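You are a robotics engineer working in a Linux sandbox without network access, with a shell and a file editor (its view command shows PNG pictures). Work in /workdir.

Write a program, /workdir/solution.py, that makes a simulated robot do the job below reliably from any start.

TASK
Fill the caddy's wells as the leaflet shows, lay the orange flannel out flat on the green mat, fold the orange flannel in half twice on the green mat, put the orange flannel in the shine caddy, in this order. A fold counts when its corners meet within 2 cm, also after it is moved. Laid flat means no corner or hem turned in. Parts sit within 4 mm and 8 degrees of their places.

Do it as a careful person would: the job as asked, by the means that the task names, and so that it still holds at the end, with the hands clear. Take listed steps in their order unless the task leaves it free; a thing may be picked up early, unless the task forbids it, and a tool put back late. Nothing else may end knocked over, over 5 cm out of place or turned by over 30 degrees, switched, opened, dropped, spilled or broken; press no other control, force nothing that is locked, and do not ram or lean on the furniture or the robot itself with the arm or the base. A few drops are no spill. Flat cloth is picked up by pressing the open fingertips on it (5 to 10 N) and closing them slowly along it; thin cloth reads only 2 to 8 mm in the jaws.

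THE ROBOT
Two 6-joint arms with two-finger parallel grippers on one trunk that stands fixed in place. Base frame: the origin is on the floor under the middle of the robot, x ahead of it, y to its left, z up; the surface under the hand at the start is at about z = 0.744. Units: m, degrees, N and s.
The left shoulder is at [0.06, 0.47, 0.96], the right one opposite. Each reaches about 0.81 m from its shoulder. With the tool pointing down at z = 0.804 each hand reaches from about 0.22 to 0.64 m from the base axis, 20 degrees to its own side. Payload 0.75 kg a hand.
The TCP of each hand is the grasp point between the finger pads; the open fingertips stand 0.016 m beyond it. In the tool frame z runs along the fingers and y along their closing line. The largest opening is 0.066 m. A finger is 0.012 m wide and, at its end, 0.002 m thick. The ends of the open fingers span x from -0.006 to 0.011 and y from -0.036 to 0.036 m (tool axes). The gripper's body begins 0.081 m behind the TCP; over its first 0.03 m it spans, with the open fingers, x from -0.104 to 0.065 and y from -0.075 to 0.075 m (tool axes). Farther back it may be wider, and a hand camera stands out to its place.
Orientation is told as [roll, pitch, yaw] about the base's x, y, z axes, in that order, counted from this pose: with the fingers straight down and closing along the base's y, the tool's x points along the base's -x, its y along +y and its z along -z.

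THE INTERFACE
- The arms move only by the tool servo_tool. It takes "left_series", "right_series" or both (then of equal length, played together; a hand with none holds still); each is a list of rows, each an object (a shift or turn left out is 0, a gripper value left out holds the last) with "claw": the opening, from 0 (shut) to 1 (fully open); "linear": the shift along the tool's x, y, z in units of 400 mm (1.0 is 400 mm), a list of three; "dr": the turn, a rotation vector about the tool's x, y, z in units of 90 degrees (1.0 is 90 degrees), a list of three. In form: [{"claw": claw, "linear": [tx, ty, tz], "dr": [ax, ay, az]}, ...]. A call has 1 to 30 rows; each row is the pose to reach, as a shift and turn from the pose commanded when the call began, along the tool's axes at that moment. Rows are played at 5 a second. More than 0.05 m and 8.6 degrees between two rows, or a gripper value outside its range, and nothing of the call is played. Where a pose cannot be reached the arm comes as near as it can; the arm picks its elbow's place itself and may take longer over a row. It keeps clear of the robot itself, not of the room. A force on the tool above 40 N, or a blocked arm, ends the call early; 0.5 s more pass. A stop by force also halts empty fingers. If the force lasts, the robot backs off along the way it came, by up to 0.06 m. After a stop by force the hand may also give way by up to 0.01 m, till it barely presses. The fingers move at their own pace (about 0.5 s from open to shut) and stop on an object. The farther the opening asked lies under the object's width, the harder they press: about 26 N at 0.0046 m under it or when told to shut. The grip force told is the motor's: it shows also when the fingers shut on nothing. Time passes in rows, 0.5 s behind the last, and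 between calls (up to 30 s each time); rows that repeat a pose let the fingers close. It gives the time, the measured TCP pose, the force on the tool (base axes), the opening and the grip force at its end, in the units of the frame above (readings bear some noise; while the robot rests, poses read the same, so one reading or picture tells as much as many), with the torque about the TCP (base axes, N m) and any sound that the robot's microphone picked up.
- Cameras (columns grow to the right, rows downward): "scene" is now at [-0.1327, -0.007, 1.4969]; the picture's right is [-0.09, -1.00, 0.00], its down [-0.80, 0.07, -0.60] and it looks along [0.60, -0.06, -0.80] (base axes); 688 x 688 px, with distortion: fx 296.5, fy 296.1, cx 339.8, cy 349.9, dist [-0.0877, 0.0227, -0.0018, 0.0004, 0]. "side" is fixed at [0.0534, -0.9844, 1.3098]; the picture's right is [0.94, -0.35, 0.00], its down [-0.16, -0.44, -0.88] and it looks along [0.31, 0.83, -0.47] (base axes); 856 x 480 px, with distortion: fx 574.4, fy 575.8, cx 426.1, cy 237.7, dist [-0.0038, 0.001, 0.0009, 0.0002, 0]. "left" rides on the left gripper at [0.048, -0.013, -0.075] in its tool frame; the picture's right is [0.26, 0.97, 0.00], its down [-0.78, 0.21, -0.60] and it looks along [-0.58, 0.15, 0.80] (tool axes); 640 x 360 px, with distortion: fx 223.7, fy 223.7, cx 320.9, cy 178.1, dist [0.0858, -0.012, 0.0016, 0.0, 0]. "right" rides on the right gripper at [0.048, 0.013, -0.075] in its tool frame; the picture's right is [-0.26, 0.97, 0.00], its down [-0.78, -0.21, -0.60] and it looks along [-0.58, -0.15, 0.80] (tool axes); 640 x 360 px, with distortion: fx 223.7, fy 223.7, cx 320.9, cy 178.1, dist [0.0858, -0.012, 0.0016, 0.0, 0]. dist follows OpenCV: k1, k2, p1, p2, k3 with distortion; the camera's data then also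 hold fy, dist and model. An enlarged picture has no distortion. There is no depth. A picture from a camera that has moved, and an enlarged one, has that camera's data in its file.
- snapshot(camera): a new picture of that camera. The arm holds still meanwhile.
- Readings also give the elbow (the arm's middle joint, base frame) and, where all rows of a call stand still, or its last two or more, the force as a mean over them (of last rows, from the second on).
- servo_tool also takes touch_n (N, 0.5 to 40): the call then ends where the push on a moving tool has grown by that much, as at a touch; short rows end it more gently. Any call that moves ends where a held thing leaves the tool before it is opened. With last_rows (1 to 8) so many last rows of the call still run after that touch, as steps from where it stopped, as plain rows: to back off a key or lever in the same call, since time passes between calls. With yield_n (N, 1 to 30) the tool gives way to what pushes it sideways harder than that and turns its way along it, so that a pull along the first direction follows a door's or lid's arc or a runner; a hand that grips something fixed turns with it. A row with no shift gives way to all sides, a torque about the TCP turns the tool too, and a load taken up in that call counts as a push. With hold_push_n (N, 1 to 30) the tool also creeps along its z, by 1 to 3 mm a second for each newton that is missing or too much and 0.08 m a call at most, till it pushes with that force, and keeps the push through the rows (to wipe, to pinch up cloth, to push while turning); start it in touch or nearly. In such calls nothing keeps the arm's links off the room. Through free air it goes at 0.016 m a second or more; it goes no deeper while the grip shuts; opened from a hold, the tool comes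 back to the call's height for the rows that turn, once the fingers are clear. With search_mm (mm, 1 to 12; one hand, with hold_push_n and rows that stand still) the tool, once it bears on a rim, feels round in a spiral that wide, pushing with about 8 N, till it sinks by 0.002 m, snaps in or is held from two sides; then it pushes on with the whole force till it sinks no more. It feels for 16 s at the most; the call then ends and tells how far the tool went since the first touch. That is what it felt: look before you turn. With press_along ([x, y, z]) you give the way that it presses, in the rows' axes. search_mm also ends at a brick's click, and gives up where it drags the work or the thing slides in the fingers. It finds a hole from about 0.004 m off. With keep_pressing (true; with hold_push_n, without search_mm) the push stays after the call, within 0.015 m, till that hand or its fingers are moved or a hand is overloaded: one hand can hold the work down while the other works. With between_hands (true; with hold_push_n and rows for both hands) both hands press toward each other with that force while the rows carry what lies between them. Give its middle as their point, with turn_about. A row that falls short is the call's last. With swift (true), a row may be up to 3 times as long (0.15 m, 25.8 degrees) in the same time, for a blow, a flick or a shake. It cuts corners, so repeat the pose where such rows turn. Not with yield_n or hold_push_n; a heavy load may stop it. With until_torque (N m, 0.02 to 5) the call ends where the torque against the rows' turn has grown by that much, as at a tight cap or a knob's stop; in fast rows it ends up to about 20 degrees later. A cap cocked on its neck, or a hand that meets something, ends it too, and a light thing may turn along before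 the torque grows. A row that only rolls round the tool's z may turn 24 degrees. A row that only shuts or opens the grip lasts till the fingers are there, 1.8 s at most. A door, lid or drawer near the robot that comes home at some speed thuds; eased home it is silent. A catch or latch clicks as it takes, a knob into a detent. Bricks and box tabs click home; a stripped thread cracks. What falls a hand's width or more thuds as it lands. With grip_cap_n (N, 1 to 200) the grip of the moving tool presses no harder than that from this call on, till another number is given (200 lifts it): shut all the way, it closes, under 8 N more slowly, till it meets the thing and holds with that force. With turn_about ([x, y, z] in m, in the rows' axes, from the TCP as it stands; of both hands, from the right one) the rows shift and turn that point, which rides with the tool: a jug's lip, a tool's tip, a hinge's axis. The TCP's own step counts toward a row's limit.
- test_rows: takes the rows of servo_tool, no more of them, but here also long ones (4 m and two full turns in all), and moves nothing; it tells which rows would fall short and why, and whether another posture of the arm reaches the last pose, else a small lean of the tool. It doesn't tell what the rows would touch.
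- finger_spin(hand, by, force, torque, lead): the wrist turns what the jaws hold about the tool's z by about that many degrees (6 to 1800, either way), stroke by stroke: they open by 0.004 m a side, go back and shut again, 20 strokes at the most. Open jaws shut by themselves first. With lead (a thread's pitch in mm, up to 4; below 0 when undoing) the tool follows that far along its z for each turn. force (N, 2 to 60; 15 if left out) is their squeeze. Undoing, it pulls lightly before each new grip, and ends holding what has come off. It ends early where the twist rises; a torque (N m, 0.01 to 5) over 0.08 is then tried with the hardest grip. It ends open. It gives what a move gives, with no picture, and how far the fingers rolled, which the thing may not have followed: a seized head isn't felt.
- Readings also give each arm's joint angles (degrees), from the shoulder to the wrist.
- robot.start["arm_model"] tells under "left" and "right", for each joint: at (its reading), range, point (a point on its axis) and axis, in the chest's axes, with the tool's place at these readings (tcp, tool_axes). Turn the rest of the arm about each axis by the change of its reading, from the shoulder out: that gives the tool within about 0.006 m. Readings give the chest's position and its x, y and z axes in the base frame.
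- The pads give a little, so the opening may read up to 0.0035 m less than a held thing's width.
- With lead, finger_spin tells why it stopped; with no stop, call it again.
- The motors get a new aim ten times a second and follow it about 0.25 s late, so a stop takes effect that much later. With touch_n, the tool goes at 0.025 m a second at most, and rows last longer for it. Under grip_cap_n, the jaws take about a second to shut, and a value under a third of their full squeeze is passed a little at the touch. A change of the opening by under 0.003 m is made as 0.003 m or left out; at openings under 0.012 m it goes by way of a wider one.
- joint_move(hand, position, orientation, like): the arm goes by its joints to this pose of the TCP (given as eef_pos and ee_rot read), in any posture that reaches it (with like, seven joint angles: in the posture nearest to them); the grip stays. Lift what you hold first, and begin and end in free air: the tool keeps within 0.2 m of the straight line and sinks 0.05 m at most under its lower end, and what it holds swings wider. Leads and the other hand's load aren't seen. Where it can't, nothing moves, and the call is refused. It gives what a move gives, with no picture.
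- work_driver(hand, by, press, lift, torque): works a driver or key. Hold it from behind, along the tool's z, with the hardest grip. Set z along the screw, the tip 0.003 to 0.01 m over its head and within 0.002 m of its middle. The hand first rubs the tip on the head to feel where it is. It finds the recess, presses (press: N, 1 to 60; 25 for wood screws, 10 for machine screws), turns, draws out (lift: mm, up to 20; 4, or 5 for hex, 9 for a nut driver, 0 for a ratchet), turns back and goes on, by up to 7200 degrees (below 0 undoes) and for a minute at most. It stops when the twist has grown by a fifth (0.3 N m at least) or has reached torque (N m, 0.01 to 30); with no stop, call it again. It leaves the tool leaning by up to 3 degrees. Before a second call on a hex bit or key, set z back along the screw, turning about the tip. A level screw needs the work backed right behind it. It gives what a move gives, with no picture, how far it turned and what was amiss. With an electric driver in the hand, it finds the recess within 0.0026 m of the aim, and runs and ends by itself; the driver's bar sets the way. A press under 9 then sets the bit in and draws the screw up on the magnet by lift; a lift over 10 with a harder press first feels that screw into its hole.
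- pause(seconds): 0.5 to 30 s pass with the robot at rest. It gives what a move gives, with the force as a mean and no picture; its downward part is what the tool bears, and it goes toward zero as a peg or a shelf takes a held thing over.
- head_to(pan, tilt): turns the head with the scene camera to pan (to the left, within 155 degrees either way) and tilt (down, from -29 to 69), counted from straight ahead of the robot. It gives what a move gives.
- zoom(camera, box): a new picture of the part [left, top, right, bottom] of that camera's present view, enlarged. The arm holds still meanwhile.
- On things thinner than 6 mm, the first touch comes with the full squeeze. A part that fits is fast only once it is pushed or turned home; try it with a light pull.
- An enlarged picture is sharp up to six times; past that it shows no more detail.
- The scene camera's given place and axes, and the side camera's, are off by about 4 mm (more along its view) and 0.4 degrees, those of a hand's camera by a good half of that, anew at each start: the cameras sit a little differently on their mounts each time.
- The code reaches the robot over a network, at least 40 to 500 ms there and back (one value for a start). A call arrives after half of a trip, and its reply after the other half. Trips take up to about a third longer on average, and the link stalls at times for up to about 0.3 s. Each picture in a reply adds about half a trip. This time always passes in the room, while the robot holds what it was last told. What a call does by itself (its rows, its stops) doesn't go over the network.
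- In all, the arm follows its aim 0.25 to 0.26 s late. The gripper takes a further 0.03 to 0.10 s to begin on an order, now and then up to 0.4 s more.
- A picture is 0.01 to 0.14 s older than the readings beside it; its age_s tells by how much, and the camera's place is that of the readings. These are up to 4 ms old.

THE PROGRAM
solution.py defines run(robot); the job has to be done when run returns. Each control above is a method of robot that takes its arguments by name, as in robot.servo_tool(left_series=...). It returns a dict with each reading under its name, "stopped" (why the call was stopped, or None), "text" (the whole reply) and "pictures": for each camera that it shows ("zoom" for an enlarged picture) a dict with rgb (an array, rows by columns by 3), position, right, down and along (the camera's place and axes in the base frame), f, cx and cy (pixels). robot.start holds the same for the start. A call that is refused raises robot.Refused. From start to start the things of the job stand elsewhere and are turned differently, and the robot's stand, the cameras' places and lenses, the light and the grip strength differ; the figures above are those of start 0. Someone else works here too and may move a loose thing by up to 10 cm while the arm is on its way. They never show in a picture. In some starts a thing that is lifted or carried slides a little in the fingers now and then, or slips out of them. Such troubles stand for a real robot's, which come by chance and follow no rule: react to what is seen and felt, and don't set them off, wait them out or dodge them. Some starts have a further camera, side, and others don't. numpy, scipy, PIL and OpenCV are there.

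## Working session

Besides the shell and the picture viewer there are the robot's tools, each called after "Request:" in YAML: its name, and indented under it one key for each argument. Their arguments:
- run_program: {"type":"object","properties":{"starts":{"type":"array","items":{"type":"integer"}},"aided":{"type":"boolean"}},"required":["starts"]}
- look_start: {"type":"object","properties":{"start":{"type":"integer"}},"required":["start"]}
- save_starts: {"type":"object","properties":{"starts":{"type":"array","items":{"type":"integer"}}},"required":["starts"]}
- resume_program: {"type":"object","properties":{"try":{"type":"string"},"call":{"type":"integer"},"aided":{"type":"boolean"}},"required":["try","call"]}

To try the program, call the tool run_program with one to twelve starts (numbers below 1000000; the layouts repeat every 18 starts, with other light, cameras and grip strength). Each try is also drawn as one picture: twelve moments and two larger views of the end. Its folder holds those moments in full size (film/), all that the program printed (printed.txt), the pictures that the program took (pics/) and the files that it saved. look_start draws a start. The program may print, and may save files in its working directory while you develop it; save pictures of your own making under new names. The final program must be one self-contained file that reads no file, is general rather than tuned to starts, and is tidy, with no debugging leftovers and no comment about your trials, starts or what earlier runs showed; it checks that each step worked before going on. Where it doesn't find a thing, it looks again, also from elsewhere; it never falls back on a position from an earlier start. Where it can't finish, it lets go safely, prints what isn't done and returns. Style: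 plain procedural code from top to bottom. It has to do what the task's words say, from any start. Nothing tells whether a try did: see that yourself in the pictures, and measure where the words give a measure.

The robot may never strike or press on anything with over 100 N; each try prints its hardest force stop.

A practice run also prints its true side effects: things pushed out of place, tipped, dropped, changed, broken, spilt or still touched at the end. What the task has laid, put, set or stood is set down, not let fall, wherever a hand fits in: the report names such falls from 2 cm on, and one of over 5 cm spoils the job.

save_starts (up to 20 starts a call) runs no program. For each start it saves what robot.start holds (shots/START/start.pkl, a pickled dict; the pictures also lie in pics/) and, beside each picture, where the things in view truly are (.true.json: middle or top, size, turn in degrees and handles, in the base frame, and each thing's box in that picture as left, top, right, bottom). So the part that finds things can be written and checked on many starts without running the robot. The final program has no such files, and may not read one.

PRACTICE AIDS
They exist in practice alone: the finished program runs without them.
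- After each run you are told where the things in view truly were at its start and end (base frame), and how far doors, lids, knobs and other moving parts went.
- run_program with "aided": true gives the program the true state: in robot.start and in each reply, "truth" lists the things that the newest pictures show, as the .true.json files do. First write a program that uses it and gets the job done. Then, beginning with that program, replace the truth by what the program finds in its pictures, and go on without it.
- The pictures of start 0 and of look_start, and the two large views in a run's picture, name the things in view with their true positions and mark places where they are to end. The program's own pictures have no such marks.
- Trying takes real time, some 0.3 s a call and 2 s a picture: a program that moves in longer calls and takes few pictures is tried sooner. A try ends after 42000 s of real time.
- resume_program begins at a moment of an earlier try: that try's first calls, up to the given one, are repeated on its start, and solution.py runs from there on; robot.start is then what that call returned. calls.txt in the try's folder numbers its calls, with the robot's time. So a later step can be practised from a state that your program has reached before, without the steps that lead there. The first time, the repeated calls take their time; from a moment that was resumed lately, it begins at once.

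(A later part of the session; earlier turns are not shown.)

```bash
cd /workdir && cat dev/40_cloth.py dev/47_iron.py dev/dbg.py
```

```text
# ---------------------------------------------------------------- handling cloth


def pressing(hand, point, facing, pitch=0, tilt=np.zeros(3)):
    """A free pose with both fingertips on the surface at a point, pitched about as asked, or None."""
    for lean in sorted(range(-44, 45, 2), key=lambda lean: abs(lean - pitch)):
        heel = 0.0035 + 0.003 * abs(math.sin(math.radians(lean)))
        pose = leaning(hand, surface_at(point) + heel * UP, facing, heading(facing), [lean], tilt)
        if pose is not None:
            return pose
    return None


def thickness(hand):
    """What the shut jaws hold, with what their squeeze takes away."""
    return opening(hand) + 0.000022 * state["readings"][hand + "_finger_force"]


def holding(hands):
    return all(opening(hand) > 0.001 for hand in hands)


def bear_down(hands, push):
    """Has the motors press the fingertips straight down with a force, where they stand."""
    aims = {}
    for hand in hands:
        q, first = readings_for(hand, *state["goal"][hand]), state["aim"][hand]
        state["push"][hand], state["going"][hand] = push, np.array([0.0, push > 0, 0.0, 0.0, 0.0, 0.0])
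        aims[hand] = [blend(hand, first, motor_aim(hand, q, state["going"][hand]), share, False) for share in (0.25, 0.5, 0.75, 1.0)]
    play(aims)


def slide_jaws(shifts, width):
    """Brings the pressing jaws slowly to a width, while each hand moves by its shift. Near their end they shut at once."""
    first, starts, push = max(opening(hand) for hand in shifts), goals(shifts), max(state["push"].values())
    for _ in range(4):
        now = max(opening(hand) for hand in shifts)
        widths = np.linspace(now, width, math.ceil(abs(width - now) / 0.0045 + 1e-6) + 1)[1:]
        widths = np.repeat(np.r_[widths[:-1][widths[:-1] > 0.012], width], 2)
        shares = (np.convolve(np.r_[now, widths], [0.5, 0.5], "valid") - first) / (width - first)
        if not follow({hand: [shifted(starts[hand], shift * share) for share in shares] for hand, shift in shifts.items()},
                      widths=widths)["stopped"]:
            break
        for hand, shift in shifts.items():
            state["goal"][hand] = shifted(starts[hand], shift * (opening(hand) - first) / (width - first))
        if all(abs(opening(hand) - width) < 0.004 for hand in shifts):
            break
        bear_down(shifts, push)
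    set_jaws({hand: width for hand in shifts})


def rise(hands, shift):
    """Lifts the hands off the surface that they pressed on."""
    bear_down(hands, 0.0)
    go(goals(hands), shift, step=0.012)


def press(poses, push):
    """Sets the fingertips down exactly, from just above, and presses."""
    go(poses, 0.004 * UP, step=0.007)
    settle(poses, 0.0008, 3)
    go(poses, step=0.004)
    bear_down(poses, push)


def pinch(poses, shifts, width, push=8.0, lift=0.02 * UP):
    """From above their poses, presses the open fingertips on the cloth, closes them along it and lifts a little.

    Each hand moves by its shift as the jaws gather the cloth. One that stays empty tries again, more firmly."""
    empty = poses
    for more in (0.0, 3.0):
        go(empty, 0.025 * UP, step=0.02, jaws=width)
        press(empty, push + more)
        peek(empty, "push")
        slide_jaws({hand: shifts[hand] for hand in empty}, 0.0)
        peek(empty, "shut")
        rise(empty, lift)
        peek(empty, "up")
        empty = {hand: pose for hand, pose in empty.items() if thickness(hand) < 0.0017}
        if not empty:
            return True
    return False


def let_go(hands):
    """Opens the jaws over the cloth and lifts them clear of it."""
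    set_jaws({hand: 0.04 for hand in hands}, 4)
    go(goals(hands), 0.06 * UP, step=0.02)


def pat(point):
    """Presses the cloth down at a point with the shut fingertips of the nearer hand."""
    hand = nearer_first(point)[0]
    pose = pressing(hand, point, bearing(outward(hand, point)))
    if pose is not None:
        approach({hand: pose}, 0.1)
        go({hand: pose}, 0.04 * UP, step=0.02, jaws=0.0)
        settle([hand], 0.001, 2)
        go({hand: pose}, 0.003 * UP, step=0.006)
        bear_down([hand], 10.0)
        rise([hand], 0.08 * UP)


def drag(starts, ends):
    """Presses the shut fingertips of both hands on the cloth at two points and slides it. False if they can't reach."""
    for hands, facing in itertools.product((HANDS, HANDS[::-1]), np.radians([70, 55, 40, 25, 10])):
        first, last = ({hand: pressing(hand, point, -SIDE[hand] * facing, 10) for hand, point in zip(hands, points)}
                       for points in (starts, ends))
        if None not in [*first.values(), *last.values()] and apart(first) and apart(last):
            approach(first)
            go(first, 0.02 * UP, step=0.02, jaws=0.0)
            press(first, 5.0)
            go(last, step=0.008)
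            rise(HANDS, 0.06 * UP)
            return True
    return False


def slide_flannel(flannel, place):
    """Draws the open flannel to a place by the two quarters that lead. False if the hands can't do that."""
    corners, frame = corners_of((0.0, 0.0, 0.0), (0.095, 0.095), CLOTH_Z), frame_of(flannel["square"])
    lead = corners[np.argsort(corners @ to_frame(frame, np.r_[place[:2], 0.0]))[2:]]
    lead = lead[np.argsort(-lead[:, 1])]
    log("SLIDE", frame, place)
    return drag(from_frame(frame, lead), from_frame(place, lead))


# ---------------------------------------------------------------- smoothing hems

STROKE = {"roll": -2.5, "depth": FULL_OPENING / 2}  # the inner finger bears, and the outer one ends on the spot


def stroke(poses, inward):
    """One finger of each hand holds the cloth down while the other strokes it outward, till the jaws stand open at their pose."""
    firsts = {hand: shifted(pose, FULL_OPENING / 2 * inward) for hand, pose in poses.items()}
    come_over(firsts)
    go(firsts, 0.03 * UP, step=0.02, jaws=0.0)
    press(firsts, 6.0)
    slide_jaws({hand: -FULL_OPENING / 2 * inward for hand in poses}, FULL_OPENING)
    peek(poses, "swept")
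    rise(poses, 0.035 * UP)


def grips_at(point, inward, **options):
    """Each hand that reaches a spot of a hem, with its pose and the way along its jaws, the best first."""
    for slant, hand in itertools.product(np.radians([0, 20, -20, 40, -40]), nearer_first(point)):
        way = heading(bearing(inward) + slant)
        pose = hem_grip(hand, (point, way), point + outward(hand, point), 0, **options)
        if pose is not None and is_free(hand, *shifted(pose, options["depth"] * way), 0.0):
            yield hand, pose, way


def stroke_spot(point, inward):
    """One hand strokes the cloth out toward a point. False if no hand reaches it."""
    for hand, pose, way in grips_at(point, inward, **STROKE):
        log("STROKE", hand, point, "%.0f" % math.degrees(bearing(way)))
        park([other(hand)])
        stroke({hand: pose}, way)
        return True
    return False


def crimp(point, inward):
    """One hand comes down on a raised hem from behind, pinches a low ridge there and opens it, so that the hem stays down."""
    for hand, pose, way in itertools.islice(grips_at(point, inward, depth=0.023), 1):
        log("CRIMP", hand, point, "%.0f %.0f" % (math.degrees(bearing(inward)), math.degrees(bearing(way))), np.degrees(attitude(pose[1])[1]).round())
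        park([other(hand)])
        come_over({hand: shifted(pose, 0.02 * way)})
        go({hand: pose}, 0.02 * way + 0.028 * UP, step=0.02, jaws=0.038)
        settle([hand], 0.0015, 1)
        press({hand: pose}, 8.0)
        set_jaws({hand: 0.022}, 6)
        peek([hand], "ridge")
        set_jaws({hand: 0.044}, 8)
        rise([hand], 0.06 * UP)


def far_spots(left, right):
    """The spots for both hands at the very ends of a far hem."""
    along = level(right - left)
    return {hand: (end + SIDE[hand] * 0.013 * along, np.cross(along, UP)) for hand, end in zip(HANDS, (left, right))}


def stroke_hem(left, right, pitch):
    """Strokes out both ends of the far hem, with both hands at once where they have room."""
    spots = far_spots(left, right)
    poses = hem_grips(spots, pitch, **STROKE)
    log("IRON", left, right, bool(poses))
    if poses:
        stroke(poses, spots["left"][1])
    else:
        for spot in spots.values():
            stroke_spot(*spot)


import pickle, time, copy, base64, zlib
CALLS = []
VIEWS = []
MARKS = {}
BASE = [0]
_command = command
def command(name, **arguments):
    try:
        reply = _command(name, **arguments)
    except state["robot"].Refused as e:
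        log("REFUSED", name, str(e)[:200]); raise
    if reply.get("truth"):
        state.setdefault("truth", {}).update({t["name"]: t for t in reply["truth"]})
    CALLS.append((name, arguments, {k: v for k, v in reply.items() if k not in ("pictures",)}))
    if reply.get("stopped"): log("STOPPED", name, str(reply["stopped"])[:150])
    for m in re.findall(r"\w+ hand out of reach.*", reply.get("text", "")): log("SHORT", m[:5], m[55:160])
    return reply
def _keep(f):
    def g(*a, **k):
        v = f(*a, **k); VIEWS.append((len(CALLS), dict({k: x for k, x in v.items() if k != "rgb"}, truth=dict(state.get("truth", {}))))); return v
    return g
hand_view, scene_zoom, scene_view = _keep(hand_view), _keep(scene_zoom), _keep(scene_view)
def log(*a):
    with np.printoptions(precision=4, suppress=True, linewidth=250), open("log.txt", "a") as f:
        print(BASE[0] + len(CALLS), "t%.0f" % state["readings"]["clock"], *a, file=f)
def thing(name):
    return state.get("truth", {}).get(name) or [t for t in state["robot"].start["truth"] if t["name"] == name][0]
def show(hand, tag=""):
    p, R = hand_pose(hand); g, G = state["goal"][hand]; r = state["readings"]
    log(tag, hand, p, "miss", np.round((p - g) * 1000, 1), np.round(np.degrees(turn_between(G, R)), 1), "F", r[hand + "_wrist_force"], "w", r[hand + "_grip_width"], r[hand + "_finger_force"])
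def _plain():
    s = {k: v for k, v in state.items() if k not in ("robot", "lens", "readings")}
    s["lens"] = dict({k: v for k, v in state["lens"].items() if k not in ("rgb", "colours")}, shape=state["lens"]["rgb"].shape)
    s["readings"] = {k: v for k, v in state["readings"].items() if k not in ("pictures", "text", "truth")}
    return copy.deepcopy(s)
def mark(name):
    MARKS[name] = (BASE[0] + len(CALLS), _plain()); log("MARK", name); dump()
def restore(robot):
    ms = pickle.loads(zlib.decompress(base64.b64decode(SAVED)))
    n, s = min(ms if isinstance(ms, list) else [ms], key=lambda m: abs(m[1]["readings"]["clock"] - robot.start["clock"]) + np.abs(np.subtract(m[1]["readings"]["left_eef_pos"], robot.start["left_eef_pos"])).sum() * 1000)
    BASE[0] = n; state["push"] = {h: 0.0 for h in HANDS}; state["astray"] = set(); state.update(s); state["robot"] = robot
    state["lens"]["rgb"] = np.zeros(state["lens"]["shape"], np.uint8)
    log("RESTORED", robot.start.get("clock"))
def dump():
    pickle.dump((CALLS, VIEWS, _plain()), open("log.pkl", "wb")); pickle.dump(MARKS, open("marks.pkl", "wb"))
def guarded(f):
    def run(robot):
        try:
            f(robot)
        except Exception:
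            import traceback
            log(traceback.format_exc()); print(traceback.format_exc().splitlines()[-1][-80:])
        dump()
    return run
def prepare(robot):
    begin(robot)
    key = tuple(round(float(v), 2) for v in (state["lens"]["f"], state["lens"]["cx"]))
    known = [v for k, v in pickle.loads(zlib.decompress(base64.b64decode(CACHE))).items() if k[-2:] == key]
    park(HANDS)
    if known:
        state.update(known[0])
        for hand in HANDS: state["goal"][hand] = hand_pose(hand)
        log("cached calibration")
    else:
        survey()
        for hand in HANDS:
            calibrate(hand); park([hand])
        mark("calibrated")
def cloth(tag=""):
    t = thing("orange flannel"); c = np.array(t["own_corners"])
    log("CLOTH", tag, t["lies_open"], t["own_corners"], "top", t["top_z"], "sides", np.linalg.norm(c - np.roll(c, 1, 0), axis=1))
    return c + np.r_[state["mat"][:2] - thing("green mat")["top"][:2], 0]
def cloth_now():
    return np.array(thing("orange flannel")["own_corners"])
def look(tag, centre=None, r=0.22):
    m = state["mat"] if centre is None else centre
    scene_zoom(corners_of([m[0], m[1], 0], (r, r), MAT_Z if centre is None else centre[2]))
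    return cloth(tag)
STYLE = {"rounds": 12, "tries": 1, "jaws": 0.05, "grip": 0.075, "bias": 0.004}
PEEK = set()
def pairs(c): return np.round(1000 * np.sort([np.linalg.norm(a - b) for i, a in enumerate(c) for b in c[:i]]))
def seen(tag):
    f = look_at_flannel(); VIEWS[-1][1]["tag"] = tag
    c = cloth("%s A %.3f S %s G %s N %.0f %s" % (tag, f["area"] / FLANNEL ** 2, np.round(f["sides"] * 1000), np.round(f["gaps"] * 1000), 1000 * near_hem(f, state["mat"][2])[2], state["why"]))
    mark(tag + "." * sum(k.rstrip(".") == tag for k in MARKS))
    if "fold" in tag or "carried" in tag or "missed" in tag: log("PAIRS", pairs(c))
    return f, c
def peek(hands, tag):
    for hand in hands:
        if tag in ("push", "shut", "up", "laid", "opened", "swept"):
            r = state["readings"]; g = state["goal"][hand]
            log("  ", tag, hand, tips_of(hand), "miss", np.round((hand_pose(hand)[0] - g[0]) * 1000, 1), "lean %.0f" % math.degrees(math.acos(min(-g[1][2, 2], 1))), "Fz", r[hand + "_wrist_force"][2], "w", r[hand + "_grip_width"], r[hand + "_finger_force"])
        if tag in PEEK and tag not in ("hang", "laid", "opened"): hand_view(hand, None if tag == "top" else (140, 30, 500, 270)); VIEWS[-1][1]["tag"] = "s " + tag + " " + hand
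    if tag in ("down", "opened") and "both" in PEEK:
        state["lens"] = state["lens"]; scene_zoom(corners_of([0.38, 0, 0], (0.01, 0.01), MAT_Z)); cloth(tag)
    if tag in PEEK and tag in ("hang", "laid", "opened"):
        m = np.mean([tips_of(h) for h in hands], 0); m[2] = (m[2] + MAT_Z) / 2
        scene_zoom(corners_of([m[0], m[1], 0], (0.2 if tag == "hang" else 0.12,) * 2, m[2])); VIEWS[-1][1]["tag"] = "look " + tag; cloth(tag)
def snap(hand, tag):
    hand_view(hand, (140, 30, 500, 270)); VIEWS[-1][1]["tag"] = "s " + tag
    c = cloth_now(); log("SNAP %-8s" % tag, "w %.0f" % (1000 * opening(hand)), "tips", np.round(1000 * (tips_of(hand) - np.r_[state["mat"][:2] - thing("green mat")["top"][:2], MAT_Z])), *[np.round(1000 * (p - [0, 0, MAT_Z])).astype(int) for p in c], pairs(c)[-1])
```

```bash
cd /workdir && cat dev/35_flannel.py && sed -n 1,135p dev/25_hands.py
```

```text
# ---------------------------------------------------------------- seeing the flannel

FLANNEL = 0.27  # the length of its sides
FIRST_STRIPE = 0.064  # how far from each hem a red stripe runs
STRIPE_STEP = 0.075
SPREAD = 0.016  # a hem that shows less amiss than this has nothing turned in
CLOTH_Z = 0.745
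CELL = 0.001
FAR_LEFT, FAR_RIGHT = 0, 3  # among the corners of its box


def tints_at(view, points):
    """The warmth, redness and glow seen at points. The flannel's warmth is over 1 where it faces the camera, less on folds."""
    colours = sample(log_colours(view, 0.6), project(view, points))
    red, green, blue = np.moveaxis(np.where(colours > 0, colours - state["bench"], 0), -1, 0)
    redness = red - green - 0.39 * (red - blue)
    red = np.where(colours[..., 0] > math.log(256), np.maximum(red, green + 0.7 * (green - blue)), red)  # overexposed
    return red - blue, redness, 1.8 * red - blue


def stripes_in(warmth, redness, mask):
    """How much redder than the rest of the flannel each place is, without the sheen of its slopes."""
    return redness - np.median(redness[mask]) - 0.25 * np.maximum(np.median(warmth[mask]) - warmth, 0)


def map_flannel(view, low, high, cell=CELL):
    """Maps of the flannel from above, or None."""
    grid = level_grid(low, high, cell, CLOTH_Z)
    warmth, redness, glow = tints_at(view, grid)
    over_caddy = np.all(np.abs(to_frame(state["caddy"], grid)[..., :2] - [0.008, -0.008]) < CADDY_HALF + 0.012 + cell, -1)
    cores = patches(opened(glow > 1.0, 3), 0.0004 / cell ** 2)
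    near = cv2.distanceTransform(np.uint8(~np.any(cores, 0)), cv2.DIST_L2, 3) * cell < 0.012 if cores else False
    found = patches(near & np.where(over_caddy, glow > 1.0, warmth > 0.4), 0.008 / cell ** 2)
    if not found:
        return None
    mask = max(found, key=lambda patch: np.maximum(glow[patch] - 1.1, 0).sum())
    return {"grid": grid, "warmth": warmth, "stripes": stripes_in(warmth, redness, mask), "mask": filled(mask)}


def outline_of(flannel):
    """The outline as evenly spaced points, anticlockwise from above."""
    rows = max(cv2.findContours(flannel["mask"].astype(np.uint8), cv2.RETR_EXTERNAL, cv2.CHAIN_APPROX_NONE)[0], key=len)
    points = gaussian_filter1d(flannel["grid"][rows[:, 0, 1], rows[:, 0, 0]], 0.8, axis=0, mode="wrap")
    if cv2.contourArea(points[:, :2].astype(np.float32), True) < 0:
        points = points[::-1]
    points = np.r_[points, points[:1]]
    run = np.r_[0, np.cumsum(np.linalg.norm(np.diff(points, axis=0), axis=1))]
    return np.stack([np.interp(np.arange(0, run[-1], CELL), run, points[:, k]) for k in range(3)], -1)


def mapped(flannel, name, points):
    """Values of one of the flannel's maps at points."""
    cells = (np.asarray(points) - flannel["grid"][0, 0])[..., 1::-1] / CELL
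    return sample(flannel[name].astype(np.float32), cells)


def line_contrast(redness):
    """How far each value stands out over those seven cells to both sides of it, in rows that are cut short by as much."""
    redness = gaussian_filter1d(redness, 1.0, axis=1)
    return np.clip(redness[:, 7:-7] - np.maximum(redness[:, :-14], redness[:, 14:]), -0.02, 0.15)


def stripe_depths(flannel, start, end, parts=3, least=0.018):
    """How far to the left of a line a stripe runs along it, in so many parts of its length."""
    depths = np.arange(least - 7 * CELL, 0.102, CELL)
    lines = start + np.linspace(0.04, 0.96, 60)[:, None, None] * (end - start) + depths[:, None] * np.cross(UP, unit(end - start))
    contrast = line_contrast(mapped(flannel, "stripes", lines))
    return depths[7:-7][contrast.reshape(parts, 60 // parts, -1).mean(1).argmax(1)]


def dent_depths(flannel, start, end):
    """How far to the left of a line the flannel begins, at a hundred places along it."""
    depths = np.arange(-0.02, 0.08, CELL)
    lines = np.linspace(start, end, 100)[:, None] + depths[:, None] * np.cross(UP, unit(end - start))
    return depths[((mapped(flannel, "mask", lines) > 0.5) | (depths == depths[-1])).argmax(1)]


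def courses(outline, blur):
    """The bearing of the outline at each of its points, smoothed over so many of them."""
    tangents = gaussian_filter1d(outline, blur, axis=0, order=1, mode="wrap")
    return np.arctan2(tangents[:, 1], tangents[:, 0])


def stripe_contrast(flannel, starts, bearings, reaches):
    """How clearly a stripe runs along each ray from starts, up to 1."""
    ways = np.stack([np.cos(bearings), np.sin(bearings), 0 * bearings], -1)[..., None, None, :]
    points = starts[..., None, None, :] + reaches[:, None, None] * ways + np.c_[[-0.007, 0.0, 0.007]] * np.cross(UP, ways)
    redness = np.where(mapped(flannel, "mask", points) > 0.99, mapped(flannel, "stripes", points), np.nan)
    return np.nan_to_num(np.clip(redness[..., 1] - redness[..., ::2].max(-1), -0.05, 0.2)).mean(-1) / 0.2


def hem_signs(flannel):
    """For each point of the outline: how clearly a stripe meets it squarely, and how much it looks like a thin edge."""
    outline, course = flannel["outline"], courses(flannel["outline"], 12)
    slants = np.radians(np.arange(-60, 61, 7.5))
    contrast = stripe_contrast(flannel, outline[:, None], course[:, None] + math.pi / 2 + slants, np.arange(0.004, 0.032, 0.002))
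    best = contrast.max(1)
    crossing = (best == maximum_filter1d(best, 31, mode="wrap")) * np.clip(3 * best - 0.5, 0, 1) * np.exp(
        -(slants[contrast.argmax(1)] / 0.6) ** 4)
    inward = np.stack([-np.sin(course), np.cos(course), 0 * course], -1)
    beside = stripe_contrast(flannel, outline[:, None] + np.c_[np.arange(0.052, 0.071, 0.002)] * inward[:, None],
                             np.repeat(course[:, None], 10, 1), np.arange(-0.012, 0.013, 0.003)).max(1)
    return crossing, np.clip(2 * beside, 0, 1), mapped(flannel, "warmth", outline + 0.003 * inward) - np.percentile(flannel["warmth"][flannel["mask"]], 60)


def find_hems(flannel):
    """Stretches of the outline, running anticlockwise, each with a score that tells how much it looks like a hem.

    Three stripes cross a hem squarely, and a fourth runs beside it."""
    outline, fine = flannel["outline"], courses(flannel["outline"], 4)
    bends = np.abs(wrapped(np.roll(fine, -10) - np.roll(fine, 10)))
    kinks = (bends > 0.85) & (bends == maximum_filter1d(bends, 15, mode="wrap"))
    crossing, beside, rim = hem_signs(flannel)
    runs = []
    for middle in {*np.flatnonzero(crossing > 0.1), *range(0, len(outline), 40)}:
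        halves, stripes = [], 0.6 * crossing[middle]
        for way in (-1, 1):
            half = (middle + way * np.arange(170)) % len(outline)
            stripe = 55 + np.argmax(crossing[half[55:100]])
            crossed = crossing[half[stripe]] * (np.abs(wrapped(fine[half[:stripe - 8]] - fine[middle])).max() < 1.2)
            first, last = (stripe + 10, stripe + 60) if crossed > 0.1 else (0, 135)
            halves.append(half[:first + np.argmax(np.r_[kinks[half[first:last]], True]) + 1])
            stripes += crossed
        run = np.r_[halves[0][:0:-1], halves[1]]
        chord = outline[run[-1]] - outline[run[0]]
        length = np.linalg.norm(chord)
        if length > 0.13:
            runs.append(((0.3 + stripes) * (1 + beside[run].mean()) * math.exp(2 * min(np.median(rim[run]), -0.1))
                         * length ** 3 / (CELL * len(run)) ** 2 * (1 - 0.25 * unit(chord)[1]), run))
    hems = []
    for score, run in sorted(runs, key=lambda run: -run[0]):
        if not any(run[len(run) // 2] in hem for _, hem in hems):
            hems.append((score, run))
    return [(score, outline[hem]) for score, hem in hems]


def near_hem(flannel, yaw):
    """The left and right corner of the edge that faces the robot, and by how much it differs from a spread hem."""
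    outline = outline_of(flannel)
    depth = outline @ heading(yaw)
    edge = outline[(depth < depth.min() + 0.06) & (np.abs(wrapped(courses(outline, 4) - yaw + math.pi / 2)) < 0.9)]
    dx, dy, x, y = cv2.fitLine(edge[:, :2].astype(np.float32) / CELL, cv2.DIST_HUBER, 0, 0.01, 0.01).ravel()
    frame = (x * CELL, y * CELL, yaw + wrapped(math.atan2(dy, dx) + math.pi / 2 - yaw, math.pi))
    local = to_frame(frame, flannel["grid"][flannel["mask"]])
    ends = np.percentile(local[local[:, 0] < 0.04, 1], (99.8, 0.2))
    left, right = from_frame(frame, [[0.0, end, CLOTH_Z] for end in ends])
    gaps = np.linalg.norm(outline - np.array([left, right])[:, None], axis=2).min(1)
    state["why"] = np.round(1000 * np.array([*gaps, np.abs(dent_depths(flannel, left, right)[6:-6]).max(), *(stripe_depths(flannel, left, right) - FIRST_STRIPE), ends[0] - ends[1]]))
    return left, right, max(*gaps, np.abs(dent_depths(flannel, left, right)[6:-6]).max(), 0.7 * abs(ends[0] - ends[1] - FLANNEL),
                            np.abs(stripe_depths(flannel, left, right) - FIRST_STRIPE).max())


def fit_box(outline):
    """The corners where the four straight sides of an outline meet: far left, near left, near right, far right."""
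    yaw = wrapped(math.radians(cv2.minAreaRect(outline[:, :2].astype(np.float32))[2]), math.pi / 2)
    local = to_frame((0, 0, yaw), outline)
    low, high = local.min(0), local.max(0)
    sides = []
    for axis, bound in ((0, high), (1, high), (0, low), (1, low)):
        share = (local[:, 1 - axis] - low[1 - axis]) / (high - low)[1 - axis]
        side = outline[(np.abs(local[:, axis] - bound[axis]) < 0.4 * (high - low)[axis]) & (np.abs(share - 0.5) < 0.36)]
        if len(side) < 10:
            return from_frame((0, 0, yaw), [[high[0], high[1], CLOTH_Z], [low[0], high[1], CLOTH_Z],
                                            [low[0], low[1], CLOTH_Z], [high[0], low[1], CLOTH_Z]])
        dx, dy, x, y = cv2.fitLine(side[:, :2].astype(np.float32) / CELL, cv2.DIST_HUBER, 0, 0.01, 0.01).ravel()
        sides.append(np.cross([x * CELL, y * CELL, 1.0], [dx, dy, 0.0]))
    meets = np.cross(sides, np.roll(sides, -1, 0))
    return np.c_[meets[:, :2] / meets[:, 2:], [CLOTH_Z] * 4]


def middle_line(flannel, bearings):
    """The middle one of the three stripes that run across one of these bearings, and how clearly they show."""
    points = flannel["grid"][flannel["mask"]][::3] - flannel["middle"]
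    redness = np.clip(flannel["stripes"][flannel["mask"]][::3], -0.03, 0.15)
    found = []
    for angle in bearings:
        bins = np.clip(np.round(points @ heading(angle) / CELL).astype(int) + 150, 0, 300)
        profile = gaussian_filter1d(np.bincount(bins, redness, 301), 1.5) - gaussian_filter1d(np.bincount(bins, redness, 301), 8)
        comb = sum(profile[150 + step - 37:150 + step + 38] for step in round(STRIPE_STEP / CELL) * np.array([-1, 0, 1]))
        found.append((comb.max() / redness.size / redness.std(), angle, (comb.argmax() - 37) * CELL + flannel["middle"] @ heading(angle)))
    clearness, angle, offset = max(found)
    return np.r_[heading(angle)[:2], -offset], clearness


def fit_square(flannel):
    """Where the stripes say that the corners of a nearly open flannel belong, in the order of its box; and how clearly."""
    lines, clearness = zip(*(middle_line(flannel, flannel["frame"][2] + np.radians(about + np.arange(-20, 20, 0.5))) for about in (0, 90)))
    meets = np.array([np.cross(lines[0] - [0, 0, ahead * FLANNEL / 2], lines[1] - [0, 0, left * FLANNEL / 2])
                      for ahead, left in ((1, 1), (-1, 1), (-1, -1), (1, -1))])
    return np.c_[meets[:, :2] / meets[:, 2:], [CLOTH_Z] * 4], min(clearness)


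def flaws_of(flannel):
    """The places just inside the hems that lie bare, worst first: each with how far the flannel is from it, and which way."""
    square = flannel["square"]
    inward = np.array([level(square.mean(0) - corner) for corner in square])
    places = np.linspace(square + 0.012 * inward, np.roll(square + 0.012 * inward, -1, 0), 4, endpoint=False)
    places[0] = square + 0.008 * inward
    flaws = []
    for place in places.reshape(-1, 3):
        offsets = place - flannel["outline"]
        distances = np.linalg.norm(offsets, axis=1)
        if mapped(flannel, "mask", place) < 0.5:
            beyond = place + 0.01 * level(offsets[distances.argmin()] + 0.001 * level(place - square.mean(0))) - flannel["outline"]
            reaches = np.linalg.norm(beyond, axis=1)
            flaws.append((distances.min(), place, level(beyond[reaches < reaches.min() + 0.004].mean(0))))
    return sorted(flaws, key=lambda flaw: -flaw[0])


def frame_of(corners):
    return np.r_[corners.mean(0)[:2], bearing(corners[0] + corners[3] - corners[1] - corners[2])]


def describe(flannel):
    flannel["outline"] = outline_of(flannel)
    flannel["middle"] = flannel["grid"][flannel["mask"]].mean(0)
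    flannel["area"] = flannel["mask"].sum() * CELL ** 2
    flannel["box"] = box = fit_box(flannel["outline"])
    flannel["sides"] = np.linalg.norm(box - np.roll(box, 1, 0), axis=1)
    flannel["gaps"] = np.linalg.norm(flannel["outline"] - box[:, None], axis=2).min(1)
    flannel["dents"] = np.array([dent_depths(flannel, box[k], box[(k + 1) % 4]) for k in range(4)])
    flannel["tucks"] = FIRST_STRIPE - np.array([stripe_depths(flannel, box[k], box[(k + 1) % 4]) for k in range(4)])
    flannel["frame"] = frame_of(box)
    flannel["square"], flannel["clearness"] = fit_square(flannel)
    return flannel


def look_at_flannel():
    """Finds the flannel in a wide view and maps it from an enlarged one. The hands must be out of the way."""
    for attempt in range(3):
        view = scene_view()
        state["bench"] = bench_seen(view)
        rough = map_flannel(view, BENCH_LOW, BENCH_HIGH, 0.003)
        if rough is not None:
            points = rough["grid"][rough["mask"]]
            low, high = points.min(0) - 0.025, points.max(0) + 0.025
            flannel = map_flannel(scene_zoom(corners_of(np.r_[(low + high)[:2] / 2, 0], (high - low) / 2, CLOTH_Z)),
                                  low, high)
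            if flannel is not None:
                return describe(flannel)
    raise Trouble("the flannel was not found")


# ---------------------------------------------------------------- placing the fingertips

# Points that enclose the gripper's body, the housing on its front and the camera on its back, in tool axes.
HAND_HULL = np.array([[x, y, z] for x in (-0.035, 0.035) for y in (-0.075, 0.075) for z in (-0.075, -0.15)]
                     + [[x, y, z] for x, z in ((-0.104, -0.081), (-0.13, -0.11), (-0.11, -0.15), (0.068, -0.06))
                        for y in (-0.028, 0.028)])


def tips_at(point, axes):
    return point - axes @ FINGERTIP, axes


def tips_of(hand):
    position, axes = hand_pose(hand)
    return position + axes @ FINGERTIP


def shifted(pose, shift):
    return pose[0] + shift, pose[1]


def level(vector):
    return unit(at_height(vector, 0.0))


def other(hand):
    return HANDS[hand == "left"]


def nearer_first(point):
    return sorted(HANDS, key=lambda hand: np.linalg.norm(point - SHOULDER[hand]))


def surface_at(points):
    """The points on the bench, the mat or the caddy under or over these."""
    points = np.array(points, float)
    in_caddy = to_frame(state["caddy"], points)[..., :2]
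    on_mat = np.all(np.abs(to_frame(state["mat"], points)[..., :2]) < MAT_HALF + 0.01, -1)
    points[..., 2] = np.where(np.all(np.abs(in_caddy) < CADDY_HALF, -1),
                              np.where(in_caddy[..., 0] < DECK_BACK, DECK_Z, TRAY_Z), np.where(on_mat, MAT_Z, BENCH_Z))
    return points


def is_free(hand, position, axes, width=0.05):
    """Whether a pose is within reach, with a little to spare, and clear of bench, robot's stand and leaflet."""
    if not within_reach(hand, position + 0.012 * outward(hand, position) - 0.01 * UP, axes):
        return False
    fingers = [[x * (0.008 + 0.3 * rise), y * (width / 2 + 0.004 + 0.55 * rise), TIP - rise]
               for rise in np.arange(0.036, 0.08, 0.006) for x in (1, -1) for y in (1, -1)]
    shape = np.r_[HAND_HULL, fingers]
    aim = motor_aim(hand, readings_for(hand, position, axes), 0.0)
    hull = position + shape @ axes.T
    both = np.r_[hull, aim[0] + shape @ aim[1].T]
    beyond = to_frame(state["mat"], hull)[:, 0] - MAT_HALF - 0.5 * (hull[:, 2] - BENCH_Z)
    return bool(hull[:, 2].min() > MAT_Z + 0.006 and not np.any((both[:, 0] < PLATFORM_X) & (both[:, 2] < PLATFORM_Z + 0.005))
                and not np.any((beyond > 0) & (hull[:, 2] < 1.03) & (hull[:, 1] < state["mat"][1] + 0.13)))


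def leaning(hand, point, facing, toward, leans, tilt=np.zeros(3)):
    """The first free pose with the fingertips at a point, among those that lean toward a direction by these degrees."""
    for lean in leans:
        pose = tips_at(point, tool_axes(facing, np.radians(lean * toward + tilt)))
        if is_free(hand, *pose):
            return pose
    return None


def carrying(hand, point, facing, tilt=np.zeros(3), least=0):
    """A free pose with the fingertips at a point, or as near it as there is one, leaning no more than it must."""
    home = at_height(SHOULDER[hand] + 0.35 * heading(-0.7 * SIDE[hand]), max(point[2], 0.9))
    for share in np.linspace(0, 1, 41):
        place = point + share * (home - point)
        pose = (leaning(hand, place, facing, outward(hand, place), range(least, 75, 2), tilt)
                or leaning(hand, place, facing, -heading(0), range(3, 31, 3), tilt))
        if pose is not None:
            return pose
    raise Trouble("a place is out of reach")


def apart(poses):
    """Whether the two hands are clear of each other in these poses."""
    hulls = [poses[hand][0] + HAND_HULL @ poses[hand][1].T for hand in HANDS]
    ways = np.array([heading(angle) + slope * UP for angle in np.arange(0, 6.3, 0.1) for slope in (-0.4, -0.2, 0, 0.2, 0.4)]).T
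    return bool(np.any((hulls[0] @ ways).min(0) > (hulls[1] @ ways).max(0)))


def side_by_side(wanted):
    """Poses of both hands, each for a point, a facing and a tilt. They lean outward till they are clear of each other."""
    for least in range(0, 50, 6):
        poses = {hand: carrying(hand, *wanted[hand], least) for hand in HANDS}
        if apart(poses):
            break
    return poses


def go(poses, shift=np.zeros(3), **options):
    return follow({hand: [shifted(pose, shift)] for hand, pose in poses.items()}, **options)


def goals(hands):
    return {hand: state["goal"][hand] for hand in hands}


def approach(poses, height=0.07):
    """Brings hands from where they are to a height over their poses, keeping well above the bench."""
    paths = {}
    for hand, pose in poses.items():
        above = shifted(pose, height * UP)
        on_way = blend(hand, state["goal"][hand], above, 0.6, True)
        paths[hand] = [(at_height(on_way[0], max(on_way[0][2], 0.93)), on_way[1]), above]
    follow(paths, step=0.045, swing=True)


def push_down(hands, push):
    """The options of a call in which the hands press straight down."""
    down = np.zeros(3)
    for hand in hands:
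        high, low = (pose_of(hand, readings_for(hand, *shifted(state["goal"][hand], z * UP))) for z in (0.0, -0.01))
        down += unit(low[0] - high[0]) @ state["aim"][hand][1]
    return {"hold_push_n": push, "press_along": unit(down).tolist()}


def pitched(facing, pitch):
    return tool_axes(facing, pitch * heading(facing))


def facing_of(hand):
    return attitude(state["goal"][hand][1])[0]


def held_point(hand):
    position, axes = state["goal"][hand]
    return position + axes @ FINGERTIP
```

```bash
cd /workdir && cat dev/t110.py dev/t112.py dev/t121.py dev/t116.py dev/t120.py dev/ed.py dev/load.py
```

```text
# all insertion tries: which part, slide, depth reached, force, offset of the final true place from the aimed one
import glob, re, sys, numpy as np
names=["wax tin","dauber","cream jar","edge dye bottle"]
rows={n:[] for n in names}
for f in sorted(glob.glob("runs/*/log.txt")):
    run=f.split("/")[1]
    if int(run[:3])<int(sys.argv[1]): continue
    part=None; held=None; well=None; over=None
    for l in open(f):
        m=re.search(r"CLOSE right (.*?) \d\.\d\d",l)
        if m: part=m[1]
        if " HELD " in l: held=l.split("HELD")[1].strip()
        if " WELL [" in l: well=l.split("WELL")[1].strip()
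        m=re.search(r"tried (-?[\d.]+) right .* miss \[(.*?)\].* F \[(.*?)\]",l)
        if m and part: rows[part].append((run,float(m[1]),m[2],float(m[3].split(",")[2]),held,well))
for n in names:
    r=rows[n]; bad=[x for x in r if x[1]<=0.004 or x[3]>=9]
    print(n,len(r),"bad",len(bad))
for x in rows["wax tin"]:
    if x[1]<=0.0042 or x[3]>=8 or "start11" in x[0]: print(x)
exec(open('/workdir/dev/load.py').read())
def log(*a): pass
data=pickle.load(open('dev/wells.pkl','rb'))
rows=[]
for e in data:
    v=dict(e['view'],rgb=np.array(Image.open(e['file']).convert('RGB')))
    state.update(bench=e['bench'],caddy=e['caddy'],mat=e['mat'])
    t=v['truth']; off=np.r_[e['mat'][:2]-t['green mat']['top'][:2],0]
    for k,p in enumerate(PARTS):
        s,place,_=spot_part(v,p,around(well_place(k),0.006,0.002))
        green=coloured(v,[well_place(k)+0.007*UP+ring(0.3*WELL_RADII[k],12)[0]],GREEN)[0]
        if p['name'] in t:
            c=np.array(t[p['name']]['centre'])+off; d=c-well_place(k)-p['height']/2*UP; tilt=t[p['name']]['tilt']
        else: d=np.ones(3); tilt=0
        rows.append((e['run'],e['call'],k,s,np.linalg.norm(place-well_place(k)),green,np.linalg.norm(d[:2]),d[2],tilt))
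pickle.dump(rows,open('dev/wellrows.pkl','wb'))
for k in range(4):
    r=[x for x in rows if x[2]==k]
    inn=[x for x in r if x[6]<0.006 and abs(x[7])<0.003 and x[8]<8]; out=[x for x in r if x not in inn]
    print(k,'in',len(inn),'lowest',[(x[0][5:],round(x[3],2),round(1000*x[4]),round(x[5],1)) for x in sorted(inn,key=lambda x:x[3])[:4]],'maxd %.1f'%(1000*max(x[4] for x in inn)),'max green %.1f'%max(x[5] for x in inn))
    print('  out',len(out),'highest',[(x[0][5:],round(x[3],2),round(1000*x[4]),round(x[5],1),round(1000*x[6]),round(1000*x[7]),x[8]) for x in sorted(out,key=lambda x:-x[3])[:5]])
    print('  out no green',[(x[0][5:],round(x[3],2),round(1000*x[4]),round(x[5],1),round(1000*x[6]),round(1000*x[7]),x[8]) for x in sorted(out,key=lambda x:-x[3]) if x[5]<0.5][:6], sum(x[5]<0.5 for x in out))
exec(open('dev/t113.py').read())
data=pickle.load(open('dev/packets.pkl','rb'))
last={}
for e in data:
    if e['tag'] in ('crimp_packet','stow') and e['run'][:3]>='111': last[e['run'],e['attempt'],e['tag']]=e
ims=[]
for e in sorted(last.values(),key=lambda e:-mx(e['c']))[1:int(sys.argv[1]):int(sys.argv[2])]:
    state.update(e['st']); v=rgb(e['view']); c=e['c']; g=remap(e['view']); b=g['box']; k=np.linalg.norm(b-np.median(c,0),axis=1).argmin()
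    ways=np.array([level(b[(k+1)%4]-b[k]),level(b[k-1]-b[k])])
    uv=level_grid((-.012,-.012),(.058,.058),.0004,0)[...,:2]; pts=b[k]+uv@ways; px=project(v,pts)
    im=sample(v['rgb'],px)
    L=log_colours(v,.5)[...,:2].sum(-1)/2; m=sample(L,px)
    s=cv2.GaussianBlur(m,(0,0),1.0)
    gr=np.hypot(cv2.Sobel(s,-1,1,0),cv2.Sobel(s,-1,0,1))/8
    ed=np.repeat(np.clip(gr*8000,0,255)[...,None],3,2).astype(np.uint8)
    p=c+(c-v['position'])*((c[:,2]-CLOTH_Z)/(v['position'][2]-c[:,2]))[:,None]
    q=(np.linalg.lstsq(ways.T,(p-b[k]).T,rcond=None)[0].T+.012)/.0004
    for a,col in zip(q,((0,0,255),(0,200,0),(0,255,255),(255,0,0))): cv2.circle(ed,(int(a[1]),int(a[0])),2,col,-1)
    cv2.putText(im,'%s %.0f'%(e['run'],mx(c)),(2,12),0,.4,(255,255,0),1,cv2.LINE_AA)
    ims.append(np.vstack([im,ed]))
k=10; ims+=[ims[0]*0]*(-len(ims)%k)
saveim('pics/m.png',np.vstack([np.hstack(ims[i:i+k]) for i in range(0,len(ims),k)])); print(v['f'],np.linalg.norm(v['position']-c[0]))
# collects packets and strips with truth -> dev/packets.pkl
exec(open('dev/t113.py').read())
OLD={'look ironed fold':'crimp_strip','look drawn fold':'turn_strip','look turned fold':'turn_packet','look crimped fold':'crimp_packet'}
data=[]
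for run in sorted(glob.glob('runs/1[1-9][0-9]_start*')):
    if int(run[5:8]) in range(113,119) or not os.path.exists(run+'/log.pkl'): continue
    calls,views,st=light(run)
    for a,(o,vs) in enumerate(attempts(views)):
        for v in vs:
            tag=OLD.get(v['tag'],v['tag'][5:] if v['tag'].startswith('look') else v['tag'])
            data.append(dict(run=run[5:].replace('_start','/'),attempt=a,tag=tag,view=v,c=corners(v,st,o),st={k:st[k] for k in ('mat','caddy','bench','lens')}))
pickle.dump(data,open('dev/packets.pkl','wb'))
from collections import Counter
print(Counter(e['tag'] for e in data))
exec(open('dev/t113.py').read())
data=pickle.load(open('dev/packets.pkl','rb'))
A={}
for e in data: A.setdefault((e['run'],e['attempt']),{})[e['tag']]=e
F=lambda v:' '.join('%3.0f'%x for x in v)
X=[]; ims=[]
def rel(e):
    c=e['c']; g=remap(e['view']); k=np.linalg.norm(g['box']-np.median(c,0),axis=1).argmin()
    n2=level(g['box'][k]-g['box'][(k+1)%4]); return 1000*(c-c[0])@np.array([n2,np.cross(UP,n2),UP]).T
for key,d in A.items():
    if 's laid' not in d or 'second_fold' not in d: continue
    e=d['s laid']; state.update(e['st']); v=rgb(e['view'])
    tips=v['tool'][0]+v['tool'][1]@FINGERTIP; yaw=attitude(v['tool'][1])[0]-math.pi/2
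    grid=level_grid((-0.08,-0.07),(0.05,-0.002),CELL,CLOTH_Z+.004)
    pts=from_frame(np.r_[tips[:2],yaw],grid)
    warmth,redness,_=tints_at(v,pts); cloth_=warmth>.5
    s=np.where(cloth_,stripes_in(warmth,redness,cloth_),0)
    ims.append(np.vstack([sample(v['rgb'],project(v,pts))[::-1,::-1],np.repeat(np.clip(100+600*s,0,255)[::-1,::-1,None],3,2)]))
    con=line_contrast(s)*cloth_[:,7:-7]; ys=grid[0,7:-7,1]; xs=grid[:,0,0]
    m=[]
    for lo,hi in ((-.075,-.05),(-.04,-.015),(.01,.04)):
        sel=(xs>lo)&(xs<hi); p=con[sel].sum(0)/max(cloth_[sel].sum(0).max(),5); m+=[1000*ys[p.argmax()],100*p.max()]
    r2=rel(d['second_fold']); r=rel(d.get('crimp_packet',d['second_fold'])); rs=rel(d['stow']) if 'stow' in d else r*np.nan
    print('%-9s'%('%s.%d'%key),F(m),'| d',F([m[2]-m[4],m[2]-m[0]]),'| after',F(r2[1:,1]),'| mat',F(r[1:,1]),'| tray',F(rs[1:,1]))
    if mx(d.get('crimp_packet',d['second_fold'])['c'])<40 and min(m[1::2])>3: X.append([m[2]-m[4],m[2]-m[0],1,r[3,1],(r[2,1]+r[3,1]-r[1,1])/2])
X=np.array(X)
for cols in ([0,2],[0,1,2]):
    for t in (3,4):
        w=np.linalg.lstsq(X[:,cols],X[:,t],rcond=None)[0]; print(cols,t,w,(X[:,t]-X[:,cols]@w).std(),X[:,t].std())
k=11; ims+=[ims[0]*0]*(-len(ims)%k)
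saveim('pics/m.png',cv2.resize(np.vstack([np.hstack(ims[i:i+k]) for i in range(0,len(ims),k)]).astype(np.uint8),None,fx=1.5,fy=1.2))
def sub(p,a,b):
    s=open(p).read(); assert a in s,(p,a); open(p,'w').write(s.replace(a,b))
def between(p,a,b,new):
    s=open(p).read(); i=s.index(a); j=s.index(b,i) if b else len(s); open(p,'w').write(s[:i]+new+s[j:])
import glob, pickle, json, os, sys
for _f in sorted(glob.glob('/workdir/dev/[1-8][0-9]_*.py')): exec(compile(open(_f).read(), _f, 'exec'))
from PIL import Image
np.set_printoptions(precision=4, suppress=True, linewidth=220)
def saveim(p, a): Image.fromarray(np.clip(a, 0, 255).astype(np.uint8)).save(p)
def load_run(run):
    """calls, views (with rgb, 'call', 'file'), state"""
    calls, views, st = pickle.load(open(run + '/log.pkl', 'rb'))
    fs = [f for f in sorted(glob.glob(run + '/pics/*.png'), key=lambda f: int(os.path.basename(f).split('_')[0])) if not os.path.basename(f).startswith('000')]
    out = []; fs = fs[len(fs) - len(views):]
    for (k, v), f in zip(views, fs):
        v = dict(v); v['rgb'] = np.array(Image.open(f).convert('RGB')); v['call'] = k; v['file'] = f; v.pop('colours', None); out.append(v)
    assert len(fs) == len(views), (len(fs), len(views))
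    return calls, out, st
def truth_of(start):
    return {t['name']: t for t in json.load(open(f'/workdir/shots/{start % 18}/pics/000_scene.true.json'))['things']}
def num(run): return int(run.rstrip('/').split('start')[-1])
def tool_view(v):
    return placed(v, v['mount'][0], v['mount'][1])
def replay_aims(calls):
    """commanded pose per hand after each call (valid while no stops)"""
    aim={}; out=[]
    for name,args,rep in calls:
        if name=='joint_move':
            aim[args['hand']]=(np.array(args['position']),Rotation.from_euler('xyz',args['orientation'],degrees=True).as_matrix()@FINGERS_DOWN)
        if name=='servo_tool':
            for h in HANDS:
                if h+'_series' in args and h in aim:
                    r=args[h+'_series'][-1]; p,R=aim[h]
                    aim[h]=(p+R@np.array(r.get('linear',[0,0,0]))*.4, R@turn(np.array(r.get('dr',[0,0,0]))*math.pi/2))
                    if rep['stopped'] or 'hold_push_n' in args: aim.pop(h)
        out.append(dict(aim))
    return out
def rep_pose(rep,h):
    return np.array(rep[h+'_eef_pos']),Rotation.from_euler('xyz',rep[h+'_ee_rot'],degrees=True).as_matrix()@FINGERS_DOWN
def jac(h,q):
    p,R=pose_of(h,q); J=np.zeros((6,6))
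    for i in range(6):
        p2,R2=pose_of(h,q+np.eye(6)[i]*1e-5); J[:3,i]=(p2-p)/1e-5; J[3:,i]=turn_between(R,R2)/1e-5
    return J
def at_view(calls, v):
    state['readings'] = [c[2] for c in calls[:v['call']] if 'left_eef_pos' in c[2]][-1]
```

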